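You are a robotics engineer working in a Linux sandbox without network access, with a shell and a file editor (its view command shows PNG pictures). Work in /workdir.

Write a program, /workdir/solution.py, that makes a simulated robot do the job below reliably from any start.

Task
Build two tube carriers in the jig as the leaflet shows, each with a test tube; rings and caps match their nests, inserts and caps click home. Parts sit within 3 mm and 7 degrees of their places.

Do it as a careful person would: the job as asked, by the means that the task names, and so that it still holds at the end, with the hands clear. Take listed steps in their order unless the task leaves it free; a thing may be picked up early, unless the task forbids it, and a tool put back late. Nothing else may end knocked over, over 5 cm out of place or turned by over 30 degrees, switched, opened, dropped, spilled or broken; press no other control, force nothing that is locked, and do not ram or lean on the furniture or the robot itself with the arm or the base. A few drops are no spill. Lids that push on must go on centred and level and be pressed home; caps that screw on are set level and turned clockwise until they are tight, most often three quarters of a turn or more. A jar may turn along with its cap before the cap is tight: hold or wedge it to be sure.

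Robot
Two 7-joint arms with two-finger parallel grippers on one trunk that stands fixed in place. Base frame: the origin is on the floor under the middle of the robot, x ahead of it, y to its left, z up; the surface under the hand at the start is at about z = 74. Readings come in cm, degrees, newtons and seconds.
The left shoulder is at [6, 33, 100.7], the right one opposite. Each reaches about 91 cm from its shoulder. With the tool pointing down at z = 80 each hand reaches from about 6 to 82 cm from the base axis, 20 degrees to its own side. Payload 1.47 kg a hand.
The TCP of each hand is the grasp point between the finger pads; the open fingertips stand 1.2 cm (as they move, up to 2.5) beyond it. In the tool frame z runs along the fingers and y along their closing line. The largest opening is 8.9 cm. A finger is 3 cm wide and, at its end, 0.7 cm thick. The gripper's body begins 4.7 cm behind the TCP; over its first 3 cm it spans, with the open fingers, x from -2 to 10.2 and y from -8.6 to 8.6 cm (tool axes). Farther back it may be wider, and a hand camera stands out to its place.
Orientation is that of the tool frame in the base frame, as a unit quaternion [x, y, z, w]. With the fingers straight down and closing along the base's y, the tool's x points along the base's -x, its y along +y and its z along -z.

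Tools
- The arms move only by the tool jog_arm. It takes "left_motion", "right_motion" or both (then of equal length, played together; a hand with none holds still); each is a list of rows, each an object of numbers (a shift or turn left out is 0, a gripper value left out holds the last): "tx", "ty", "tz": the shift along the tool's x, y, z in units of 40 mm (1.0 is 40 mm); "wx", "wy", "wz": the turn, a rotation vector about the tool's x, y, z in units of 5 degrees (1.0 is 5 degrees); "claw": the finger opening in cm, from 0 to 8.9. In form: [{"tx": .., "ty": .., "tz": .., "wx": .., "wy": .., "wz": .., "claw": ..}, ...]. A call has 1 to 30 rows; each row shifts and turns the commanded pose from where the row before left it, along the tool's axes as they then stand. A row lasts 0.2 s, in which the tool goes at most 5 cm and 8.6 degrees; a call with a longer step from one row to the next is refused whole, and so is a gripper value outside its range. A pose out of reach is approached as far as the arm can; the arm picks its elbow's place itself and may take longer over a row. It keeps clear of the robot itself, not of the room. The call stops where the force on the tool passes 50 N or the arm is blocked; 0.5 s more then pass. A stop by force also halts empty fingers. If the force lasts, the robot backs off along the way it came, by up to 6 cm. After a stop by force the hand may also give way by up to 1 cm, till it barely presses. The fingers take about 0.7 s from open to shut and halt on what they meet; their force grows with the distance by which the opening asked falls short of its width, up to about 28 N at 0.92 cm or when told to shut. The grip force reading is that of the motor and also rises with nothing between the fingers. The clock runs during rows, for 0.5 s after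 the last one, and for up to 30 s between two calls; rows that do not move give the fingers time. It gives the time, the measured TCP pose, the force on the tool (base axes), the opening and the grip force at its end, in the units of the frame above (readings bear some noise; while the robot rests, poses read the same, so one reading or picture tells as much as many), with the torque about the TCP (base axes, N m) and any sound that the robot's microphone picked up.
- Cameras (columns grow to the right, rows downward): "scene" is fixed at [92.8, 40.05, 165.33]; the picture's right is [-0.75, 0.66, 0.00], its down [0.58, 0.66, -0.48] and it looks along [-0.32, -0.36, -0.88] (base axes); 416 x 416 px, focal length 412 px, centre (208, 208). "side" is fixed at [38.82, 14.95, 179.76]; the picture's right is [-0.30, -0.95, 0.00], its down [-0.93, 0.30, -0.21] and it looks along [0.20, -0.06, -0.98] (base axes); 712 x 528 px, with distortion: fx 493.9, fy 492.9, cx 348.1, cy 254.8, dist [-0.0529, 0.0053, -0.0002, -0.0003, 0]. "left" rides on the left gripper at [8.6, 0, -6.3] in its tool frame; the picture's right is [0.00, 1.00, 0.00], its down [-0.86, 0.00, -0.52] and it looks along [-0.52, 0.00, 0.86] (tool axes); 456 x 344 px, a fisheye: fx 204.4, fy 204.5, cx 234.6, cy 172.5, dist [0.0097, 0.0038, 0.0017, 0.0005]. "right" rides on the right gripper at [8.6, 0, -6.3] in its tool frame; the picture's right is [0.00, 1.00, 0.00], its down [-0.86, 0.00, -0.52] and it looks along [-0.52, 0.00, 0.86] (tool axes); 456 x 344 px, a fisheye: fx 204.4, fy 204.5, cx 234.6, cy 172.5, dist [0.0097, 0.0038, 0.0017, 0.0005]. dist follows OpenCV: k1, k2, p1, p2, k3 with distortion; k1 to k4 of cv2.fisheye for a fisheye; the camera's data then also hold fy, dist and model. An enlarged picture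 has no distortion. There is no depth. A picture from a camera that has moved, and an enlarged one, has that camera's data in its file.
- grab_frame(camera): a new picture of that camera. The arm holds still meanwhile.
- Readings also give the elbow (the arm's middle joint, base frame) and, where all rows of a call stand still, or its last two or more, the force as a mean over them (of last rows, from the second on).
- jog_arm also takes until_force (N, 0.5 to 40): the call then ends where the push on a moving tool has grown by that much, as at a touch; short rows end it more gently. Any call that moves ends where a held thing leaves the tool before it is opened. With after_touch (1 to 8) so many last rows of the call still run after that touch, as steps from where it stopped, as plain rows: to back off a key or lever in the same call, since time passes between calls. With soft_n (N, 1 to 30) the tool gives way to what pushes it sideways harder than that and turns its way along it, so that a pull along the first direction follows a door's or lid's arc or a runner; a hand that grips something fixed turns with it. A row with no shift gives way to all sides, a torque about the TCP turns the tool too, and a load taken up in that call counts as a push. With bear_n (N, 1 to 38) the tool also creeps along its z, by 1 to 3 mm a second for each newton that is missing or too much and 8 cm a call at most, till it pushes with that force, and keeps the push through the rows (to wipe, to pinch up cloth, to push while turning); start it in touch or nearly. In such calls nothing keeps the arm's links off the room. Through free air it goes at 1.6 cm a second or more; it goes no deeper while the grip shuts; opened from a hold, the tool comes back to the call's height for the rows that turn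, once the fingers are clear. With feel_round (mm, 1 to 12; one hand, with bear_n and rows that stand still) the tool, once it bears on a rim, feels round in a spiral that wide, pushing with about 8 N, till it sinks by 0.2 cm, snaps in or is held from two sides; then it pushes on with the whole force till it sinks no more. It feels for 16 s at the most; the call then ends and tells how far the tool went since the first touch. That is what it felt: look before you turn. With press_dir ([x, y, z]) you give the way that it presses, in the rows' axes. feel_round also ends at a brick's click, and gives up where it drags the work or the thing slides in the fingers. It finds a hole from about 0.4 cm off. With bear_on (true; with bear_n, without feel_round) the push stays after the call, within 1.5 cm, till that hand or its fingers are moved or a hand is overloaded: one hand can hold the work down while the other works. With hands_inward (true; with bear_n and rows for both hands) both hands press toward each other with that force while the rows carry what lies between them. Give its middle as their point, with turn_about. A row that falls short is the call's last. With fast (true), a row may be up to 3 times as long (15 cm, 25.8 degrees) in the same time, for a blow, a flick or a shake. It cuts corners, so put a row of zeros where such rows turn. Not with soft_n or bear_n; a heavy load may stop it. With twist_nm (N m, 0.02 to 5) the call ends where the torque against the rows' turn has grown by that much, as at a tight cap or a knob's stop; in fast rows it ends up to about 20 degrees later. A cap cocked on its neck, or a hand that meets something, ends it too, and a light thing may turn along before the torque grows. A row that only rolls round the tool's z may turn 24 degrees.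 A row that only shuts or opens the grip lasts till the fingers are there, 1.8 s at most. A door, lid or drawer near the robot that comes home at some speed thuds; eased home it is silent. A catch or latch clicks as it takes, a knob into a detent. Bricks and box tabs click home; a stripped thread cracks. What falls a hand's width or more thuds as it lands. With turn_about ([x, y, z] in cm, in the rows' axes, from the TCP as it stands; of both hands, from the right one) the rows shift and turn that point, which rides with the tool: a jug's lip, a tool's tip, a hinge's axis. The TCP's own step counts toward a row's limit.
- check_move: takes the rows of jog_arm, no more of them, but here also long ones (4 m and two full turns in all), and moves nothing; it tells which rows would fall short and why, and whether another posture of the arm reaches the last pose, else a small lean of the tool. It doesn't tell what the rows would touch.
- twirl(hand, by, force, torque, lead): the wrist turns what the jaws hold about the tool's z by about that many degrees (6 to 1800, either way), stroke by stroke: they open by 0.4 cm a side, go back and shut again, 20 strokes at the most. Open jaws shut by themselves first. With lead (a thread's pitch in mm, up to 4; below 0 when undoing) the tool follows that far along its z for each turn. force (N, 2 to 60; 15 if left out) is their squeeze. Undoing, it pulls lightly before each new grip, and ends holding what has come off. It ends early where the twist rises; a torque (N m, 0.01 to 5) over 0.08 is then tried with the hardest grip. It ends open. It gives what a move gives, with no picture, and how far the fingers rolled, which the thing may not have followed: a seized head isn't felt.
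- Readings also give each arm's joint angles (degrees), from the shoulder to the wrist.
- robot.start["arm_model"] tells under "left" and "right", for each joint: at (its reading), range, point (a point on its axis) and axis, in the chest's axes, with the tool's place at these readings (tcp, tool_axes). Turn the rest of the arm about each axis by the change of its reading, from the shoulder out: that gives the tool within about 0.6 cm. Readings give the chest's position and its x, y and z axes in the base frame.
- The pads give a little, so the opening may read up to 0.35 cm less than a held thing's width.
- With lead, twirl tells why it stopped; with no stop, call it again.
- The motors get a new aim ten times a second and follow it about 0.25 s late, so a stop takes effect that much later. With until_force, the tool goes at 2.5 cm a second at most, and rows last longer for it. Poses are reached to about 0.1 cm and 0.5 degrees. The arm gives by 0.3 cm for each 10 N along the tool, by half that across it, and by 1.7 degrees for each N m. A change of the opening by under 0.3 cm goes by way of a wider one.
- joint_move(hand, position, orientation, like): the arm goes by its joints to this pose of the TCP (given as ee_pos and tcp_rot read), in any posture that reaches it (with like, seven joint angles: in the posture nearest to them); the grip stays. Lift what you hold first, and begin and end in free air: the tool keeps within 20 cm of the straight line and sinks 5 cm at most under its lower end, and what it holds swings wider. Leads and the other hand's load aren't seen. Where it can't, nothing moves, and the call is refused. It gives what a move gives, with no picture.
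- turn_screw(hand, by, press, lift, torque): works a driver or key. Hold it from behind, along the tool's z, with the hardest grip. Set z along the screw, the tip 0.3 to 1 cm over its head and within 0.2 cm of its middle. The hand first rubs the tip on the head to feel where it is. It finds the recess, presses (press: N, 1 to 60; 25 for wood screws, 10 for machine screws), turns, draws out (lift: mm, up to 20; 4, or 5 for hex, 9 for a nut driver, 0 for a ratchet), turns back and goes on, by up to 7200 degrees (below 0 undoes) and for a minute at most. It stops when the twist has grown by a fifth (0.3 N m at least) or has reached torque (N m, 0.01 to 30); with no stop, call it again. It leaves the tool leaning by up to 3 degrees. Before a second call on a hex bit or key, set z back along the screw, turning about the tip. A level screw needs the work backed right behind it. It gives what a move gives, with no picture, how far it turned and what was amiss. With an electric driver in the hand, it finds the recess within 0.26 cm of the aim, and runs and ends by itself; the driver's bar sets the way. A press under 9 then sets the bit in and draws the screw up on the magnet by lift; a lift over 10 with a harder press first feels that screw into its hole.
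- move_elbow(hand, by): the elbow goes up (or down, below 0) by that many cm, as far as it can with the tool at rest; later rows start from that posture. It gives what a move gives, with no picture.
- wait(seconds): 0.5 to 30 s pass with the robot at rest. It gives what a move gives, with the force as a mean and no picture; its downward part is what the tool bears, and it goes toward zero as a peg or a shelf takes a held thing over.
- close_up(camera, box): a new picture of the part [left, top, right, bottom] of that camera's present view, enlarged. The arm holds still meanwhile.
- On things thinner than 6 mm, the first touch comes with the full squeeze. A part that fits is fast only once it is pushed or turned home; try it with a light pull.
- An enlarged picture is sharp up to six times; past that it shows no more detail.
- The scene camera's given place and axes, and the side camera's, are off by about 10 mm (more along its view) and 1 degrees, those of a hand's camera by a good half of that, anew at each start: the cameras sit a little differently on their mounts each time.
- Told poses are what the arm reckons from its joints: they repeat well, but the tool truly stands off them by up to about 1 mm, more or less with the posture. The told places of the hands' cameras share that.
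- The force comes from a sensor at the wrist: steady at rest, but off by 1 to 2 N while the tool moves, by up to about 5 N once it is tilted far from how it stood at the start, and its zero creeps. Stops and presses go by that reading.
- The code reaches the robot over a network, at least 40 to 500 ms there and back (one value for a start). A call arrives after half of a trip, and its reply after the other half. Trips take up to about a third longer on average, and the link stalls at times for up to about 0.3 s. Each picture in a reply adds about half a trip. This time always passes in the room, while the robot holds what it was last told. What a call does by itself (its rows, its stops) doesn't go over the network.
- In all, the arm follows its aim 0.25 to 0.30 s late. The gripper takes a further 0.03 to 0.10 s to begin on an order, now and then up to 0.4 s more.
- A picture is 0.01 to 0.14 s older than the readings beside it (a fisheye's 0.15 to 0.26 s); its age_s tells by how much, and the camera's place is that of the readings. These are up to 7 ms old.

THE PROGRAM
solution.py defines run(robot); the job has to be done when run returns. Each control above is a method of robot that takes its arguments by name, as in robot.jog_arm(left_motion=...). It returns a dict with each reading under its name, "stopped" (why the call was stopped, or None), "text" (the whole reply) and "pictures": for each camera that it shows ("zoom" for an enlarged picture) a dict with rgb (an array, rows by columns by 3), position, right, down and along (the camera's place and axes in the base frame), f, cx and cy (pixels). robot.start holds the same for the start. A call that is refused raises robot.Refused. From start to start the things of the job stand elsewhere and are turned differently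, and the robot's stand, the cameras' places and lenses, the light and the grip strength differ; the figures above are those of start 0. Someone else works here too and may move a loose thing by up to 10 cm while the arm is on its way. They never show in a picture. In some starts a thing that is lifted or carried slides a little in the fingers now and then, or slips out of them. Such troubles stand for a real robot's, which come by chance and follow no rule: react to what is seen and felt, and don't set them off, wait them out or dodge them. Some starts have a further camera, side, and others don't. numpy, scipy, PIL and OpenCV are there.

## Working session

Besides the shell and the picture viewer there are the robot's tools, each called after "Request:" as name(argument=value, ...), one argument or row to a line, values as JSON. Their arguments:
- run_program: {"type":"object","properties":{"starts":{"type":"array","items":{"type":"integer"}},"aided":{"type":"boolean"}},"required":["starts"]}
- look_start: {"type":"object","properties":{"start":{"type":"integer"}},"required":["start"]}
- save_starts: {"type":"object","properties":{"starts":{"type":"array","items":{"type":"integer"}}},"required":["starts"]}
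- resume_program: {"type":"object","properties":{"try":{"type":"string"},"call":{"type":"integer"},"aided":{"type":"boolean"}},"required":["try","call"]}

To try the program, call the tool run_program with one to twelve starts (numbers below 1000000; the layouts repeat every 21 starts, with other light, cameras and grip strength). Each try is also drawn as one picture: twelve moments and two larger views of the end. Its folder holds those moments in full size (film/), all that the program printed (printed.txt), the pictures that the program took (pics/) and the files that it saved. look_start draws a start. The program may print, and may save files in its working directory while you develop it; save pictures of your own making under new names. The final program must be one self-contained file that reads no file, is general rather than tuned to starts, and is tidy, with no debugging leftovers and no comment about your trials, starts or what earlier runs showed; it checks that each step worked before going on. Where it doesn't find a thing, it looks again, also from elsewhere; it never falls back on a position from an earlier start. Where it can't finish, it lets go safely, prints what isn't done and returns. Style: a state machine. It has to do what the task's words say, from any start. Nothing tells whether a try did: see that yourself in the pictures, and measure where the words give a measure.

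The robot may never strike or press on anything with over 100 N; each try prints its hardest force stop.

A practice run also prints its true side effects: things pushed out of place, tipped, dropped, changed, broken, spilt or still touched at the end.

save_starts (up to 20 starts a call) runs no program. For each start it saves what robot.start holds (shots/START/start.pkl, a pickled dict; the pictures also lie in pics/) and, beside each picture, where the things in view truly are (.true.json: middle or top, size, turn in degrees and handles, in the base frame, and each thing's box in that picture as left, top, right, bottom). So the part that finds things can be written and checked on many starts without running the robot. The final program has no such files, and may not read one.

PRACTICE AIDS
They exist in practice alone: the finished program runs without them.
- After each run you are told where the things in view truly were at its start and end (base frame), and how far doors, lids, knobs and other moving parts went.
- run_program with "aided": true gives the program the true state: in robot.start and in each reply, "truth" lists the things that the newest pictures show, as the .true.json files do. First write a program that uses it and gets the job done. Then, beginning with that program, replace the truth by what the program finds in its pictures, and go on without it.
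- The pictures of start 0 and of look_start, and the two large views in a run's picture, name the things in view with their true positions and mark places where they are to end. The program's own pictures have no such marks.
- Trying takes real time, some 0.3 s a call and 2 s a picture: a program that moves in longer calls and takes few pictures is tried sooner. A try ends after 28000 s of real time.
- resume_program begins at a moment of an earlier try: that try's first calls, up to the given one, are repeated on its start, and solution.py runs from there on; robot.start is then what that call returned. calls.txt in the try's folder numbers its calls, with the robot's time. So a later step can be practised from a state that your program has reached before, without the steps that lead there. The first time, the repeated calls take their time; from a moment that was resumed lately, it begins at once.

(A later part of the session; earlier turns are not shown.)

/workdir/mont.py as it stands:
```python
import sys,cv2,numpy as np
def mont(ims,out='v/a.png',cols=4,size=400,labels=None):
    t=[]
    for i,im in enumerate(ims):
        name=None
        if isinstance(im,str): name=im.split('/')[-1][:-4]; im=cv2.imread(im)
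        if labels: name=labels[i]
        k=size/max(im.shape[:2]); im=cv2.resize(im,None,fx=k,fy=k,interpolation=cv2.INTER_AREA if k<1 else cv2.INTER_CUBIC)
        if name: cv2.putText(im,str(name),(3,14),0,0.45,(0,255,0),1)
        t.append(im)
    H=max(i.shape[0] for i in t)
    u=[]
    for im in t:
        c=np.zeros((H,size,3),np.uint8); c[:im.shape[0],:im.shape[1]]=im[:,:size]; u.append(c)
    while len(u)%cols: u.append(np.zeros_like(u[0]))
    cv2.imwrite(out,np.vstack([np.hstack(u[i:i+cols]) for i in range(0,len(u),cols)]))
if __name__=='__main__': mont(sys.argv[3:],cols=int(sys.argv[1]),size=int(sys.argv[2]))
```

Request:
run_program(
  starts=[2100,2101,2102,2103,2104,2105,2106,2107,2108,2109,2110,2111],
)

```text
start 2100: the program ran to its end; ended at 593 s after 230 calls; force stops 0; side effects: none; picture: runs/031_start2100/film.png
truly, at the start (base frame, cm): carrier jig middle [67.5, 2.0, 75.0], turned -90.0 degrees; carrier foot middle [62.3, 32.7, 75.3], turned -180.0 degrees; ballast ring middle [89.6, 29.2, 74.4], turned -130.0 degrees; carrier body middle [76.3, -1.2, 75.8], turned -107.0 degrees; marker ring middle [47.2, -22.2, 74.5], turned 130.0 degrees; empty test tube middle [67.2, -15.4, 78.2], turned 46.0 degrees; carrier foot middle [73.9, 25.1, 75.3], turned 32.0 degrees; ballast ring middle [78.1, 38.0, 74.4], turned 129.0 degrees; carrier body middle [50.2, 6.9, 75.8], turned -86.0 degrees; marker ring middle [47.4, 14.5, 74.5], turned 24.0 degrees; empty test tube middle [77.8, -26.0, 77.8], turned -105.0 degrees; carrier insert middle [65.2, -37.0, 75.8], turned -108.0 degrees; test tube cap middle [62.8, -21.1, 75.2], turned 91.0 degrees; carrier insert middle [56.8, -27.1, 75.8], turned -130.0 degrees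; test tube cap middle [72.7, -8.7, 74.8], turned 156.0 degrees; ring and tube tray middle [67.5, -20.5, 75.4], turned -90.0 degrees
truly, at the end (base frame, cm): carrier jig middle [67.5, 2.0, 75.0], turned -90.0 degrees; carrier foot middle [67.7, 6.0, 76.5], turned -114.0 degrees; ballast ring middle [67.8, -2.0, 77.0], turned -156.0 degrees; carrier body middle [67.8, -2.0, 78.4], turned -122.0 degrees; marker ring middle [67.8, 6.0, 77.1], turned 160.0 degrees; empty test tube middle [67.8, -2.0, 81.5], turned 56.0 degrees; carrier foot middle [67.8, -2.0, 76.5], turned -2.0 degrees; ballast ring middle [67.8, 6.0, 77.0], turned 70.0 degrees; carrier body middle [67.8, 6.0, 78.4], turned -80.0 degrees; marker ring middle [67.8, -2.1, 77.1], turned 1.0 degrees; empty test tube middle [67.7, 6.1, 81.5], turned -80.0 degrees; carrier insert middle [67.8, -2.0, 79.2], turned -80.0 degrees; test tube cap middle [67.7, 6.1, 85.0], turned 108.0 degrees; carrier insert middle [67.7, 6.0, 79.2], turned -125.0 degrees; test tube cap middle [67.8, -2.0, 85.0], turned 42.0 degrees; carrier parts tray middle [67.5, 24.5, 74.5], turned -90.0 degrees
Both carriers are built.

start 2101: the program ran to its end; ended at 570 s after 236 calls; force stops 0; side effects: none; picture: runs/031_start2101/film.png
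truly, at the start (base frame, cm): carrier jig middle [50.2, 11.4, 75.0], turned 2.0 degrees; carrier foot middle [59.6, 28.6, 75.3], turned -156.0 degrees; ballast ring middle [43.0, 2.6, 74.4], turned -160.0 degrees; carrier body middle [69.9, 54.7, 75.8], turned 69.0 degrees; marker ring middle [64.2, -21.8, 74.9], turned 11.0 degrees; empty test tube middle [65.7, -2.9, 77.8], turned 176.0 degrees; carrier foot middle [68.3, 32.9, 75.3], turned 165.0 degrees; ballast ring middle [87.0, 38.5, 74.4], turned 143.0 degrees; carrier body middle [66.2, 47.7, 75.8], turned -19.0 degrees; marker ring middle [71.0, -36.5, 74.5], turned 35.0 degrees; empty test tube middle [72.3, 0.7, 77.8], turned 8.0 degrees; carrier insert middle [57.0, -18.5, 76.2], turned -171.0 degrees; test tube cap middle [43.8, -2.9, 74.8], turned 18.0 degrees; carrier insert middle [81.0, -23.2, 75.8], turned -164.0 degrees; test tube cap middle [51.7, -31.5, 74.8], turned 169.0 degrees; ring and tube tray middle [62.5, -15.5, 75.4], turned -90.0 degrees
truly, at the end (base frame, cm): carrier jig middle [50.2, 11.4, 75.0], turned 2.0 degrees; carrier foot middle [54.2, 11.7, 76.5], turned -174.0 degrees; ballast ring middle [54.2, 11.7, 77.0], turned 178.0 degrees; carrier body middle [46.2, 11.5, 78.4], turned 14.0 degrees; marker ring middle [46.2, 11.5, 77.1], turned 58.0 degrees; empty test tube middle [46.1, 11.4, 81.5], turned -138.0 degrees; carrier foot middle [46.2, 11.4, 76.5], turned 140.0 degrees; ballast ring middle [46.2, 11.5, 77.0], turned 108.0 degrees; carrier body middle [54.2, 11.7, 78.4], turned -44.0 degrees; marker ring middle [54.2, 11.7, 77.1], turned 80.0 degrees; empty test tube middle [54.2, 11.8, 81.5], turned 22.0 degrees; carrier insert middle [46.2, 11.4, 79.2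], turned -103.0 degrees; test tube cap middle [46.1, 11.4, 85.0], turned 36.0 degrees; carrier insert middle [54.2, 11.7, 79.2], turned -153.0 degrees; test tube cap middle [54.2, 11.8, 85.0], turned -151.0 degrees; carrier parts tray middle [62.5, 29.5, 74.5], turned -90.0 degrees
The white body is not where it should be and will be looked for.
Both carriers are built.

start 2102: the program ran to its end; ended at 587 s after 225 calls; force stops 0; side effects: none; picture: runs/031_start2102/film.png
truly, at the start (base frame, cm): carrier jig middle [61.7, -3.4, 75.0], turned 120.0 degrees; carrier foot middle [58.4, 41.0, 74.9], turned 49.0 degrees; ballast ring middle [61.3, 16.5, 74.8], turned 78.0 degrees; carrier body middle [33.3, 15.4, 75.8], turned -125.0 degrees; marker ring middle [53.0, -23.2, 74.9], turned -1.0 degrees; empty test tube middle [47.4, -15.6, 77.8], turned -154.0 degrees; carrier foot middle [56.2, 27.6, 75.3], turned 3.0 degrees; ballast ring middle [51.6, 12.4, 74.8], turned 121.0 degrees; carrier body middle [39.9, 33.0, 75.8], turned -110.0 degrees; marker ring middle [42.1, 7.1, 74.5], turned -158.0 degrees; empty test tube middle [70.8, -38.8, 77.8], turned 37.0 degrees; carrier insert middle [52.7, -17.6, 76.2], turned -64.0 degrees; test tube cap middle [43.8, -34.5, 74.8], turned 168.0 degrees; carrier insert middle [64.7, -28.8, 76.2], turned 153.0 degrees; test tube cap middle [73.3, -34.6, 74.8], turned 38.0 degrees; ring and tube tray middle [57.5, -25.5, 75.4], turned -90.0 degrees
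truly, at the end (base frame, cm): carrier jig middle [61.7, -3.4, 75.0], turned 120.0 degrees; carrier foot middle [63.5, -7.0, 76.5], turned 2.0 degrees; ballast ring middle [63.5, -7.0, 77.0], turned 60.0 degrees; carrier body middle [63.5, -7.0, 78.4], turned -127.0 degrees; marker ring middle [63.5, -7.0, 77.1], turned 60.0 degrees; empty test tube middle [59.5, -0.1, 81.5], turned -145.0 degrees; carrier foot middle [59.6, -0.1, 76.5], turned 57.0 degrees; ballast ring middle [59.6, -0.1, 77.0], turned 107.0 degrees; carrier body middle [59.6, -0.1, 78.4], turned -141.0 degrees; marker ring middle [59.6, -0.1, 77.1], turned -154.0 degrees; empty test tube middle [63.5, -6.9, 81.5], turned 65.0 degrees; carrier insert middle [63.5, -7.0, 79.2], turned -40.0 degrees; test tube cap middle [63.5, -6.9, 85.0], turned -166.0 degrees; carrier insert middle [59.6, -0.1, 79.2], turned 151.0 degrees; test tube cap middle [59.5, -0.1, 85.0], turned 70.0 degrees; ring and tube tray middle [57.5, -25.5, 75.4], turned -90.0 degrees
Both carriers are built.

start 2103: the program ran to its end; ended at 635 s after 232 calls; force stops 0; side effects: none; picture: runs/031_start2103/film.png
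truly, at the start (base frame, cm): carrier jig middle [57.5, 2.0, 75.0], turned -90.0 degrees; carrier foot middle [63.9, 24.2, 75.3], turned -151.0 degrees; ballast ring middle [65.3, 50.6, 74.4], turned -63.0 degrees; carrier body middle [44.1, 29.5, 75.8], turned -48.0 degrees; marker ring middle [47.0, -6.7, 74.5], turned -20.0 degrees; empty test tube middle [44.1, 6.0, 77.8], turned -25.0 degrees; carrier foot middle [50.9, 23.3, 75.3], turned 91.0 degrees; ballast ring middle [72.7, 29.0, 74.4], turned 35.0 degrees; carrier body middle [67.1, 9.2, 75.8], turned 15.0 degrees; marker ring middle [37.5, 11.9, 74.5], turned -151.0 degrees; empty test tube middle [65.0, -9.4, 77.8], turned -126.0 degrees; carrier insert middle [59.7, -25.2, 76.2], turned -166.0 degrees; test tube cap middle [42.1, 0.3, 74.8], turned -152.0 degrees; carrier insert middle [68.6, -22.5, 75.8], turned 172.0 degrees; test tube cap middle [46.4, -24.3, 74.8], turned 36.0 degrees; carrier parts tray middle [57.5, 24.5, 74.5], turned -90.0 degrees
truly, at the end (base frame, cm): carrier jig middle [57.3, 2.0, 75.0], turned -89.0 degrees; carrier foot middle [57.5, 5.9, 76.5], turned -179.0 degrees; ballast ring middle [57.5, 5.9, 77.0], turned -106.0 degrees; carrier body middle [57.5, 5.9, 78.4], turned -72.0 degrees; marker ring middle [57.5, 5.9, 77.1], turned 7.0 degrees; empty test tube middle [57.6, 6.0, 81.5], turned -17.0 degrees; carrier foot middle [57.5, -2.1, 76.5], turned 60.0 degrees; ballast ring middle [57.5, -2.1, 77.0], turned 11.0 degrees; carrier body middle [57.5, -2.1, 78.4], turned 32.0 degrees; marker ring middle [57.5, -2.1, 77.1], turned 165.0 degrees; empty test tube middle [57.6, -2.1, 81.5], turned -119.0 degrees; carrier insert middle [57.5, -2.1, 79.2], turned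 -95.0 degrees; test tube cap middle [57.6, 6.0, 85.0], turned -158.0 degrees; carrier insert middle [57.5, 5.9, 79.2], turned -141.0 degrees; test tube cap middle [57.6, -2.1, 85.0], turned 64.0 degrees; carrier parts tray middle [57.5, 24.5, 74.5], turned -90.0 degrees
Both carriers are built.

start 2104: the program ran to its end; ended at 594 s after 230 calls; force stops 0; side effects: none; picture: runs/031_start2104/film.png
truly, at the start (base frame, cm): carrier jig middle [57.5, -3.0, 75.0], turned -90.0 degrees; carrier foot middle [37.8, 5.9, 74.9], turned -4.0 degrees; ballast ring middle [54.0, 12.5, 74.8], turned -127.0 degrees; carrier body middle [60.4, 13.5, 76.2], turned 24.0 degrees; marker ring middle [56.7, -43.6, 74.5], turned -17.0 degrees; empty test tube middle [48.9, -30.1, 78.2], turned 10.0 degrees; carrier foot middle [52.4, 19.9, 75.3], turned -164.0 degrees; ballast ring middle [38.5, -2.9, 74.4], turned 177.0 degrees; carrier body middle [49.8, 36.6, 75.8], turned 173.0 degrees; marker ring middle [65.5, -2.8, 74.5], turned -90.0 degrees; empty test tube middle [66.1, -7.2, 77.8], turned 170.0 degrees; carrier insert middle [50.6, -37.0, 75.8], turned 143.0 degrees; test tube cap middle [65.1, -37.4, 74.8], turned -41.0 degrees; carrier insert middle [52.7, -30.2, 76.2], turned -134.0 degrees; test tube cap middle [81.9, -30.2, 74.8], turned 172.0 degrees; carrier parts tray middle [57.5, 19.5, 74.5], turned -90.0 degrees
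truly, at the end (base frame, cm): carrier jig middle [57.5, -3.0, 75.0], turned -90.0 degrees; carrier foot middle [57.7, -7.0, 76.5], turned -29.0 degrees; ballast ring middle [57.8, 1.0, 77.0], turned -178.0 degrees; carrier body middle [57.7, -7.1, 78.4], turned -15.0 degrees; marker ring middle [57.8, 1.0, 77.1], turned 28.0 degrees; empty test tube middle [57.7, -7.0, 81.5], turned 32.0 degrees; carrier foot middle [57.8, 1.0, 76.5], turned 171.0 degrees; ballast ring middle [57.8, -7.0, 77.0], turned -173.0 degrees; carrier body middle [57.8, 1.0, 78.4], turned 138.0 degrees; marker ring middle [57.8, -7.1, 77.1], turned -97.0 degrees; empty test tube middle [57.8, 1.1, 81.5], turned -179.0 degrees; carrier insert middle [57.8, 1.0, 79.2], turned -159.0 degrees; test tube cap middle [57.8, 1.1, 85.0], turned 86.0 degrees; carrier insert middle [57.7, -7.0, 79.2], turned -71.0 degrees; test tube cap middle [57.7, -7.0, 85.0], turned -164.0 degrees; ring and tube tray middle [57.5, -25.5, 75.4], turned -90.0 degrees
The white body is not where it should be and will be looked for.
Both carriers are built.

start 2105: the program ran to its end; ended at 514 s after 228 calls; force stops 0; side effects: none; picture: runs/031_start2105/film.png
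truly, at the start (base frame, cm): carrier jig middle [67.5, 2.0, 75.0], turned -90.0 degrees; carrier foot middle [76.4, 22.3, 75.3], turned 43.0 degrees; ballast ring middle [44.3, 15.6, 74.4], turned -94.0 degrees; carrier body middle [70.5, 42.7, 75.8], turned 61.0 degrees; marker ring middle [47.7, 6.0, 74.5], turned -107.0 degrees; empty test tube middle [50.3, -13.4, 77.8], turned -176.0 degrees; carrier foot middle [51.9, 38.3, 74.9], turned -120.0 degrees; ballast ring middle [54.3, 26.2, 74.4], turned 149.0 degrees; carrier body middle [48.0, -1.4, 75.8], turned 63.0 degrees; marker ring middle [64.5, -13.7, 74.9], turned -90.0 degrees; empty test tube middle [68.4, -18.4, 78.2], turned 45.0 degrees; carrier insert middle [78.4, 7.8, 75.8], turned 115.0 degrees; test tube cap middle [53.0, -28.0, 74.8], turned 46.0 degrees; carrier insert middle [75.5, -0.1, 75.8], turned -62.0 degrees; test tube cap middle [53.2, 10.5, 74.8], turned -113.0 degrees; ring and tube tray middle [67.5, -20.5, 75.4], turned -90.0 degrees
truly, at the end (base frame, cm): carrier jig middle [67.5, 2.0, 75.0], turned -90.0 degrees; carrier foot middle [67.7, 6.0, 76.5], turned 12.0 degrees; ballast ring middle [67.8, -1.9, 77.0], turned -120.0 degrees; carrier body middle [67.7, 6.0, 78.4], turned 28.0 degrees; marker ring middle [67.8, 6.0, 77.1], turned -107.0 degrees; empty test tube middle [67.7, 5.9, 81.5], turned -152.0 degrees; carrier foot middle [67.7, -2.0, 76.5], turned -156.0 degrees; ballast ring middle [67.7, 6.0, 77.0], turned 135.0 degrees; carrier body middle [67.8, -1.9, 78.4], turned 53.0 degrees; marker ring middle [67.8, -1.9, 77.1], turned -152.0 degrees; empty test tube middle [67.9, -2.0, 81.5], turned 58.0 degrees; carrier insert middle [67.7, -2.0, 79.2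], turned 105.0 degrees; test tube cap middle [67.7, 5.9, 85.0], turned 72.0 degrees; carrier insert middle [67.7, 6.0, 79.2], turned -60.0 degrees; test tube cap middle [67.9, -2.0, 85.0], turned -129.0 degrees; ring and tube tray middle [67.5, -20.5, 75.4], turned -90.0 degrees
Both carriers are built.

start 2106: the program ran to its end; ended at 646 s after 243 calls; force stops 0; side effects: none; picture: runs/031_start2106/film.png
truly, at the start (base frame, cm): carrier jig middle [59.4, -2.5, 75.0], turned -101.0 degrees; carrier foot middle [50.7, 20.1, 75.3], turned -104.0 degrees; ballast ring middle [68.2, -3.3, 74.4], turned 12.0 degrees; carrier body middle [44.9, 49.1, 75.8], turned -1.0 degrees; marker ring middle [48.7, 1.7, 74.5], turned 105.0 degrees; empty test tube middle [62.8, -20.6, 78.2], turned -83.0 degrees; carrier foot middle [52.5, 33.7, 74.9], turned -37.0 degrees; ballast ring middle [52.5, 26.4, 74.8], turned 135.0 degrees; carrier body middle [76.4, 31.2, 75.8], turned -167.0 degrees; marker ring middle [36.5, -23.0, 74.5], turned 147.0 degrees; empty test tube middle [71.7, -32.7, 77.8], turned -3.0 degrees; carrier insert middle [59.8, -31.0, 76.2], turned -61.0 degrees; test tube cap middle [50.3, -10.8, 74.8], turned -29.0 degrees; carrier insert middle [52.3, -17.9, 76.2], turned 60.0 degrees; test tube cap middle [49.2, -33.6, 75.2], turned -164.0 degrees; ring and tube tray middle [57.5, -25.5, 75.4], turned -90.0 degrees
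truly, at the end (base frame, cm): carrier jig middle [59.4, -2.5, 75.0], turned -101.0 degrees; carrier foot middle [60.4, 1.4, 76.5], turned -76.0 degrees; ballast ring middle [58.9, -6.4, 77.0], turned 84.0 degrees; carrier body middle [58.9, -6.4, 78.4], turned -59.0 degrees; marker ring middle [60.5, 1.4, 77.1], turned 110.0 degrees; empty test tube middle [60.4, 1.3, 81.5], turned -64.0 degrees; carrier foot middle [58.9, -6.4, 76.5], turned -112.0 degrees; ballast ring middle [60.4, 1.4, 77.0], turned -167.0 degrees; carrier body middle [60.4, 1.3, 78.4], turned 163.0 degrees; marker ring middle [58.9, -6.5, 77.1], turned 173.0 degrees; empty test tube middle [58.9, -6.3, 81.5], turned 23.0 degrees; carrier insert middle [58.9, -6.4, 79.2], turned -8.0 degrees; test tube cap middle [60.4, 1.3, 85.0], turned -53.0 degrees; carrier insert middle [60.4, 1.4, 79.2], turned 71.0 degrees; test tube cap middle [58.9, -6.3, 85.0], turned -166.0 degrees; ring and tube tray middle [57.5, -25.5, 75.4], turned -90.0 degrees
Both carriers are built.

start 2107: the program ran to its end; ended at 484 s after 220 calls; force stops 0; side effects: none; picture: runs/031_start2107/film.png
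truly, at the start (base frame, cm): carrier jig middle [57.5, -13.0, 75.0], turned -90.0 degrees; carrier foot middle [54.6, 12.7, 75.3], turned -91.0 degrees; ballast ring middle [65.7, -8.5, 74.4], turned 149.0 degrees; carrier body middle [59.3, 4.1, 76.2], turned -136.0 degrees; marker ring middle [42.0, -19.0, 74.5], turned 133.0 degrees; empty test tube middle [38.7, -33.4, 77.8], turned 4.0 degrees; carrier foot middle [41.8, 16.4, 74.9], turned -66.0 degrees; ballast ring middle [38.9, 8.9, 74.4], turned 136.0 degrees; carrier body middle [76.6, 16.0, 75.8], turned 51.0 degrees; marker ring middle [50.6, -30.0, 74.9], turned 150.0 degrees; empty test tube middle [57.4, -31.6, 78.2], turned -60.0 degrees; carrier insert middle [65.8, -43.9, 76.2], turned -170.0 degrees; test tube cap middle [65.3, -15.2, 74.8], turned 178.0 degrees; carrier insert middle [77.5, -39.1, 75.8], turned -148.0 degrees; test tube cap middle [48.8, -51.4, 74.8], turned -82.0 degrees; ring and tube tray middle [57.5, -35.5, 75.4], turned -90.0 degrees
truly, at the end (base frame, cm): carrier jig middle [57.5, -13.0, 75.0], turned -90.0 degrees; carrier foot middle [57.7, -9.0, 76.5], turned -110.0 degrees; ballast ring middle [57.7, -16.9, 77.0], turned 154.0 degrees; carrier body middle [57.7, -9.1, 78.4], turned -157.0 degrees; marker ring middle [57.7, -9.1, 77.1], turned 149.0 degrees; empty test tube middle [57.8, -17.0, 81.5], turned 22.0 degrees; carrier foot middle [57.8, -17.0, 76.5], turned -101.0 degrees; ballast ring middle [57.7, -9.0, 77.0], turned 108.0 degrees; carrier body middle [57.7, -16.9, 78.4], turned 21.0 degrees; marker ring middle [57.7, -17.0, 77.1], turned 173.0 degrees; empty test tube middle [57.8, -9.0, 81.5], turned -38.0 degrees; carrier insert middle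 [57.7, -9.0, 79.2], turned -125.0 degrees; test tube cap middle [57.8, -9.0, 85.0], turned -175.0 degrees; carrier insert middle [57.8, -17.0, 79.2], turned -23.0 degrees; test tube cap middle [57.8, -17.0, 85.0], turned -51.0 degrees; ring and tube tray middle [57.5, -35.5, 75.4], turned -90.0 degrees
Both carriers are built.

start 2108: the program ran to its end; ended at 598 s after 247 calls; force stops 0; side effects: none; picture: runs/031_start2108/film.png
truly, at the start (base frame, cm): carrier jig middle [64.5, -0.6, 75.0], turned 40.0 degrees; carrier foot middle [63.4, 21.0, 75.3], turned -65.0 degrees; ballast ring middle [48.5, 32.0, 74.4], turned -168.0 degrees; carrier body middle [88.9, 27.4, 75.8], turned 61.0 degrees; marker ring middle [81.4, -37.0, 74.5], turned 105.0 degrees; empty test tube middle [46.1, -2.5, 77.8], turned -166.0 degrees; carrier foot middle [46.8, 7.0, 74.9], turned 91.0 degrees; ballast ring middle [52.0, 42.3, 74.4], turned -155.0 degrees; carrier body middle [83.5, 39.5, 75.8], turned -12.0 degrees; marker ring middle [74.9, -33.3, 74.5], turned -124.0 degrees; empty test tube middle [48.3, -23.9, 77.8], turned -87.0 degrees; carrier insert middle [47.9, -37.1, 75.8], turned -50.0 degrees; test tube cap middle [59.7, -26.0, 75.2], turned 31.0 degrees; carrier insert middle [69.3, -11.7, 75.8], turned -107.0 degrees; test tube cap middle [44.0, -25.5, 74.8], turned 122.0 degrees; ring and tube tray middle [62.5, -25.5, 75.4], turned -90.0 degrees
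truly, at the end (base frame, cm): carrier jig middle [64.5, -0.6, 75.0], turned 40.0 degrees; carrier foot middle [67.5, 2.1, 76.5], turned -80.0 degrees; ballast ring middle [61.3, -3.0, 77.0], turned 165.0 degrees; carrier body middle [67.4, 2.1, 78.4], turned 45.0 degrees; marker ring middle [61.3, -3.1, 77.1], turned 136.0 degrees; empty test tube middle [61.4, -2.9, 81.5], turned -175.0 degrees; carrier foot middle [61.3, -3.0, 76.5], turned 90.0 degrees; ballast ring middle [67.4, 2.1, 77.0], turned 176.0 degrees; carrier body middle [61.3, -3.0, 78.4], turned -49.0 degrees; marker ring middle [67.4, 2.1, 77.1], turned -94.0 degrees; empty test tube middle [67.6, 2.0, 81.5], turned -37.0 degrees; carrier insert middle [67.5, 2.1, 79.2], turned -13.0 degrees; test tube cap middle [61.4, -2.9, 85.0], turned 52.0 degrees; carrier insert middle [61.3, -3.0, 79.2], turned -97.0 degrees; test tube cap middle [67.5, 2.0, 85.0], turned 153.0 degrees; ring and tube tray middle [62.5, -25.5, 75.4], turned -90.0 degrees
The steel ballast ring has slipped out of the fingers.
The steel ballast ring is not where it should be and will be looked for.
The steel ballast ring is not where it should be and will be looked for.
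Both carriers are built.

start 2109: the program ran to its end; ended at 532 s after 224 calls; force stops 0; side effects: none; picture: runs/031_start2109/film.png
truly, at the start (base frame, cm): carrier jig middle [57.5, -13.0, 75.0], turned -90.0 degrees; carrier foot middle [44.7, 2.6, 74.9], turned -143.0 degrees; ballast ring middle [38.9, -11.9, 74.4], turned -22.0 degrees; carrier body middle [64.1, 31.5, 75.8], turned -20.0 degrees; marker ring middle [40.1, -31.5, 74.5], turned -132.0 degrees; empty test tube middle [66.7, -52.5, 77.8], turned -71.0 degrees; carrier foot middle [57.1, 34.9, 74.9], turned -31.0 degrees; ballast ring middle [65.2, -15.1, 74.4], turned -32.0 degrees; carrier body middle [39.2, -5.9, 75.8], turned -105.0 degrees; marker ring middle [61.7, -49.8, 74.5], turned -93.0 degrees; empty test tube middle [46.1, -21.6, 77.8], turned 6.0 degrees; carrier insert middle [38.0, -23.0, 75.8], turned 171.0 degrees; test tube cap middle [38.4, -41.1, 74.8], turned -67.0 degrees; carrier insert middle [46.6, -28.9, 75.8], turned -34.0 degrees; test tube cap middle [54.6, -26.8, 75.2], turned -93.0 degrees; ring and tube tray middle [57.5, -35.5, 75.4], turned -90.0 degrees
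truly, at the end (base frame, cm): carrier jig middle [57.5, -13.0, 75.0], turned -90.0 degrees; carrier foot middle [57.7, -16.9, 76.5], turned -129.0 degrees; ballast ring middle [57.8, -9.0, 77.0], turned 12.0 degrees; carrier body middle [57.8, -9.0, 78.4], turned -58.0 degrees; marker ring middle [57.8, -9.1, 77.1], turned -110.0 degrees; empty test tube middle [57.7, -9.0, 81.5], turned -30.0 degrees; carrier foot middle [57.7, -9.0, 76.5], turned -73.0 degrees; ballast ring middle [57.8, -16.9, 77.0], turned -11.0 degrees; carrier body middle [57.8, -16.9, 78.4], turned -127.0 degrees; marker ring middle [57.8, -16.9, 77.1], turned -9.0 degrees; empty test tube middle [57.8, -16.9, 81.5], turned 4.0 degrees; carrier insert middle [57.7, -9.0, 79.2], turned 177.0 degrees; test tube cap middle [57.7, -9.0, 85.0], turned -29.0 degrees; carrier insert middle [57.7, -16.9, 79.2], turned -54.0 degrees; test tube cap middle [57.8, -16.9, 85.0], turned 16.0 degrees; ring and tube tray middle [57.5, -35.5, 75.4], turned -90.0 degrees
Both carriers are built.

start 2110: the program ran to its end; ended at 528 s after 227 calls; force stops 0; side effects: none; picture: runs/031_start2110/film.png
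truly, at the start (base frame, cm): carrier jig middle [62.5, -8.0, 75.0], turned -90.0 degrees; carrier foot middle [63.8, 33.8, 74.9], turned 76.0 degrees; ballast ring middle [49.2, 15.5, 74.4], turned 22.0 degrees; carrier body middle [68.6, 21.7, 76.2], turned 119.0 degrees; marker ring middle [68.2, -44.0, 74.5], turned 65.0 degrees; empty test tube middle [71.8, -12.5, 77.8], turned -174.0 degrees; carrier foot middle [46.2, -1.6, 74.9], turned -62.0 degrees; ballast ring middle [54.7, -6.3, 74.4], turned 110.0 degrees; carrier body middle [83.6, 21.0, 75.8], turned 55.0 degrees; marker ring middle [45.9, -29.3, 74.5], turned 55.0 degrees; empty test tube middle [40.6, -24.4, 77.8], turned -157.0 degrees; carrier insert middle [72.7, -28.1, 76.2], turned -117.0 degrees; test tube cap middle [53.1, -0.5, 74.8], turned 15.0 degrees; carrier insert middle [70.0, -18.8, 75.8], turned -93.0 degrees; test tube cap middle [53.5, -13.2, 74.8], turned -119.0 degrees; ring and tube tray middle [64.5, -30.5, 75.4], turned -90.0 degrees
truly, at the end (base frame, cm): carrier jig middle [62.5, -8.0, 75.0], turned -90.0 degrees; carrier foot middle [62.7, -12.0, 76.5], turned 37.0 degrees; ballast ring middle [62.7, -4.0, 77.0], turned -9.0 degrees; carrier body middle [62.7, -4.1, 78.4], turned 108.0 degrees; marker ring middle [62.7, -4.1, 77.1], turned -178.0 degrees; empty test tube middle [62.8, -3.9, 81.5], turned -164.0 degrees; carrier foot middle [62.7, -4.0, 76.5], turned -73.0 degrees; ballast ring middle [62.8, -12.1, 77.0], turned 123.0 degrees; carrier body middle [62.8, -12.1, 78.4], turned 26.0 degrees; marker ring middle [62.8, -12.1, 77.1], turned 80.0 degrees; empty test tube middle [62.6, -12.1, 81.5], turned -152.0 degrees; carrier insert middle [62.7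, -12.0, 79.2], turned -141.0 degrees; test tube cap middle [62.8, -3.9, 85.0], turned -1.0 degrees; carrier insert middle [62.7, -4.0, 79.2], turned -88.0 degrees; test tube cap middle [62.6, -12.1, 85.0], turned -134.0 degrees; ring and tube tray middle [64.5, -30.5, 75.4], turned -90.0 degrees
The white body is not where it should be and will be looked for.
Both carriers are built.

start 2111: the program ran to its end; ended at 508 s after 223 calls; force stops 0; side effects: none; picture: runs/031_start2111/film.png
truly, at the start (base frame, cm): carrier jig middle [67.5, 2.0, 75.0], turned -90.0 degrees; carrier foot middle [72.4, 45.1, 74.9], turned -81.0 degrees; ballast ring middle [76.7, -3.0, 74.4], turned -164.0 degrees; carrier body middle [52.7, 15.6, 75.8], turned 17.0 degrees; marker ring middle [47.4, -13.2, 74.5], turned -95.0 degrees; empty test tube middle [50.5, 1.6, 77.8], turned -92.0 degrees; carrier foot middle [69.5, 18.7, 75.3], turned 32.0 degrees; ballast ring middle [59.9, 22.5, 74.8], turned -11.0 degrees; carrier body middle [84.5, 35.3, 75.8], turned -125.0 degrees; marker ring middle [60.3, -18.8, 74.9], turned 162.0 degrees; empty test tube middle [90.1, -30.2, 77.8], turned 151.0 degrees; carrier insert middle [70.4, -13.0, 76.2], turned 26.0 degrees; test tube cap middle [63.5, -34.6, 74.8], turned 40.0 degrees; carrier insert middle [46.7, -20.0, 75.8], turned -92.0 degrees; test tube cap middle [62.0, -8.6, 74.8], turned 153.0 degrees; carrier parts tray middle [67.5, 24.5, 74.5], turned -90.0 degrees
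truly, at the end (base frame, cm): carrier jig middle [67.5, 2.0, 75.0], turned -90.0 degrees; carrier foot middle [67.7, 6.0, 76.5], turned -118.0 degrees; ballast ring middle [67.8, -2.0, 77.0], turned -160.0 degrees; carrier body middle [67.7, 6.0, 78.4], turned 14.0 degrees; marker ring middle [67.8, 6.0, 77.1], turned -59.0 degrees; empty test tube middle [67.9, -1.9, 81.5], turned -104.0 degrees; carrier foot middle [67.8, -2.0, 76.5], turned 5.0 degrees; ballast ring middle [67.8, 6.0, 77.0], turned -34.0 degrees; carrier body middle [67.7, -1.9, 78.4], turned -157.0 degrees; marker ring middle [67.8, -1.9, 77.1], turned -177.0 degrees; empty test tube middle [67.8, 6.0, 81.5], turned -177.0 degrees; carrier insert middle [67.8, -2.0, 79.2], turned 34.0 degrees; test tube cap middle [67.8, 6.0, 85.0], turned 13.0 degrees; carrier insert middle [67.7, 6.0, 79.2], turned -62.0 degrees; test tube cap middle [67.9, -1.9, 85.0], turned 35.0 degrees; carrier parts tray middle [67.5, 24.5, 74.5], turned -90.0 degrees
Both carriers are built.
```

```bash
cd /workdir; python3 - <<'E'
import glob
from mont import mont
runs=sorted(glob.glob('runs/031_start*'))
mont([sorted(glob.glob(r+'/pics/*_zoom.png'))[-1] for r in runs],cols=4,size=340,labels=[r[-4:] for r in runs])
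import numpy as np,json
ims=[];lab=[]
for s in (2101,2104,2110):
    r=f'runs/031_start{s}';T=[float(x.split()[1]) for x in open(r+'/calls.txt') if 'close_up' in x];P=sorted(glob.glob(r+'/pics/*_zoom.png'))
    print(s,[(p.split('/')[-1][:3],int(t)) for p,t in zip(P,T)][16:42])
E
```

```text
2101 [('044', 117), ('050', 143), ('057', 153), ('060', 159), ('066', 167), ('073', 176), ('078', 194), ('084', 202), ('091', 211), ('095', 221), ('100', 231), ('107', 240), ('110', 250), ('113', 270), ('115', 273), ('117', 283), ('123', 293), ('130', 302), ('132', 308), ('138', 318), ('144', 327), ('148', 337), ('153', 347), ('160', 360), ('162', 366), ('167', 375)]
2104 [('043', 121), ('049', 130), ('056', 140), ('060', 150), ('066', 158), ('074', 172), ('077', 185), ('082', 193), ('089', 202), ('093', 215), ('099', 224), ('105', 234), ('109', 247), ('112', 263), ('114', 266), ('117', 279), ('122', 288), ('129', 298), ('131', 303), ('137', 313), ('143', 322), ('147', 332), ('152', 343), ('159', 357), ('163', 380), ('168', 390)]
2110 [('043', 117), ('049', 124), ('056', 134), ('060', 143), ('066', 153), ('073', 162), ('076', 174), ('081', 183), ('088', 191), ('092', 203), ('098', 211), ('104', 220), ('108', 232), ('111', 251), ('113', 254), ('116', 265), ('121', 273), ('128', 283), ('130', 289), ('136', 299), ('142', 308), ('146', 319), ('151', 328), ('158', 340), ('160', 347), ('166', 358)]
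```

View /workdir/v/a.png

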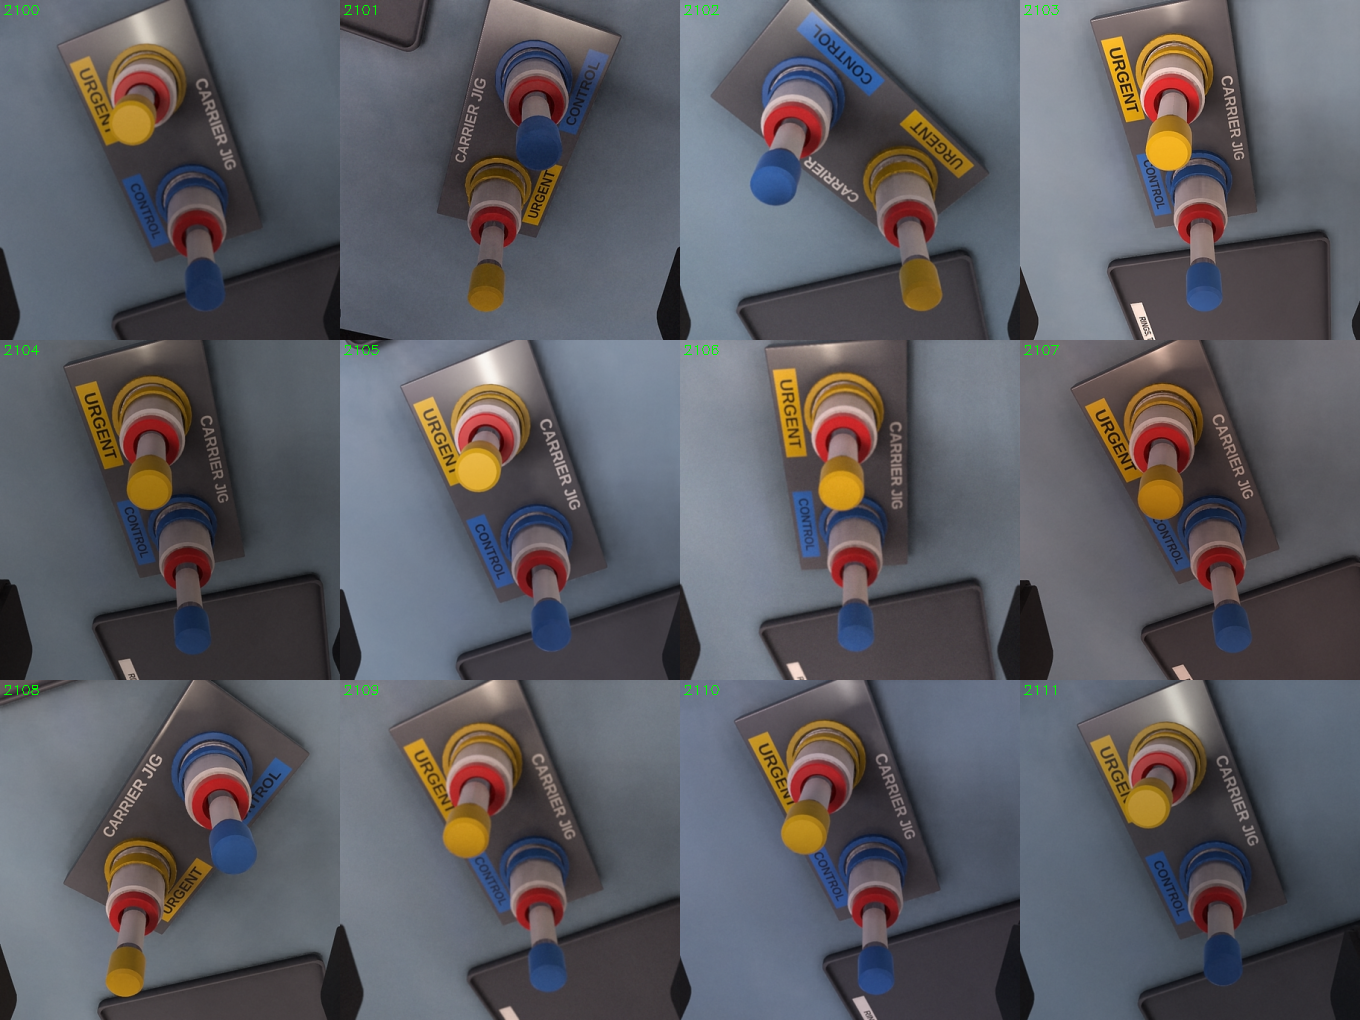

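```bash
cd /workdir; python3 mont.py 6 220 runs/031_start2101/pics/{110,113,117}_zoom.png runs/031_start2104/pics/{109,112,117}_zoom.png runs/031_start2110/pics/{108,111,116}_zoom.png; cp v/a.png v/b.png
```

```text
(no output)
```

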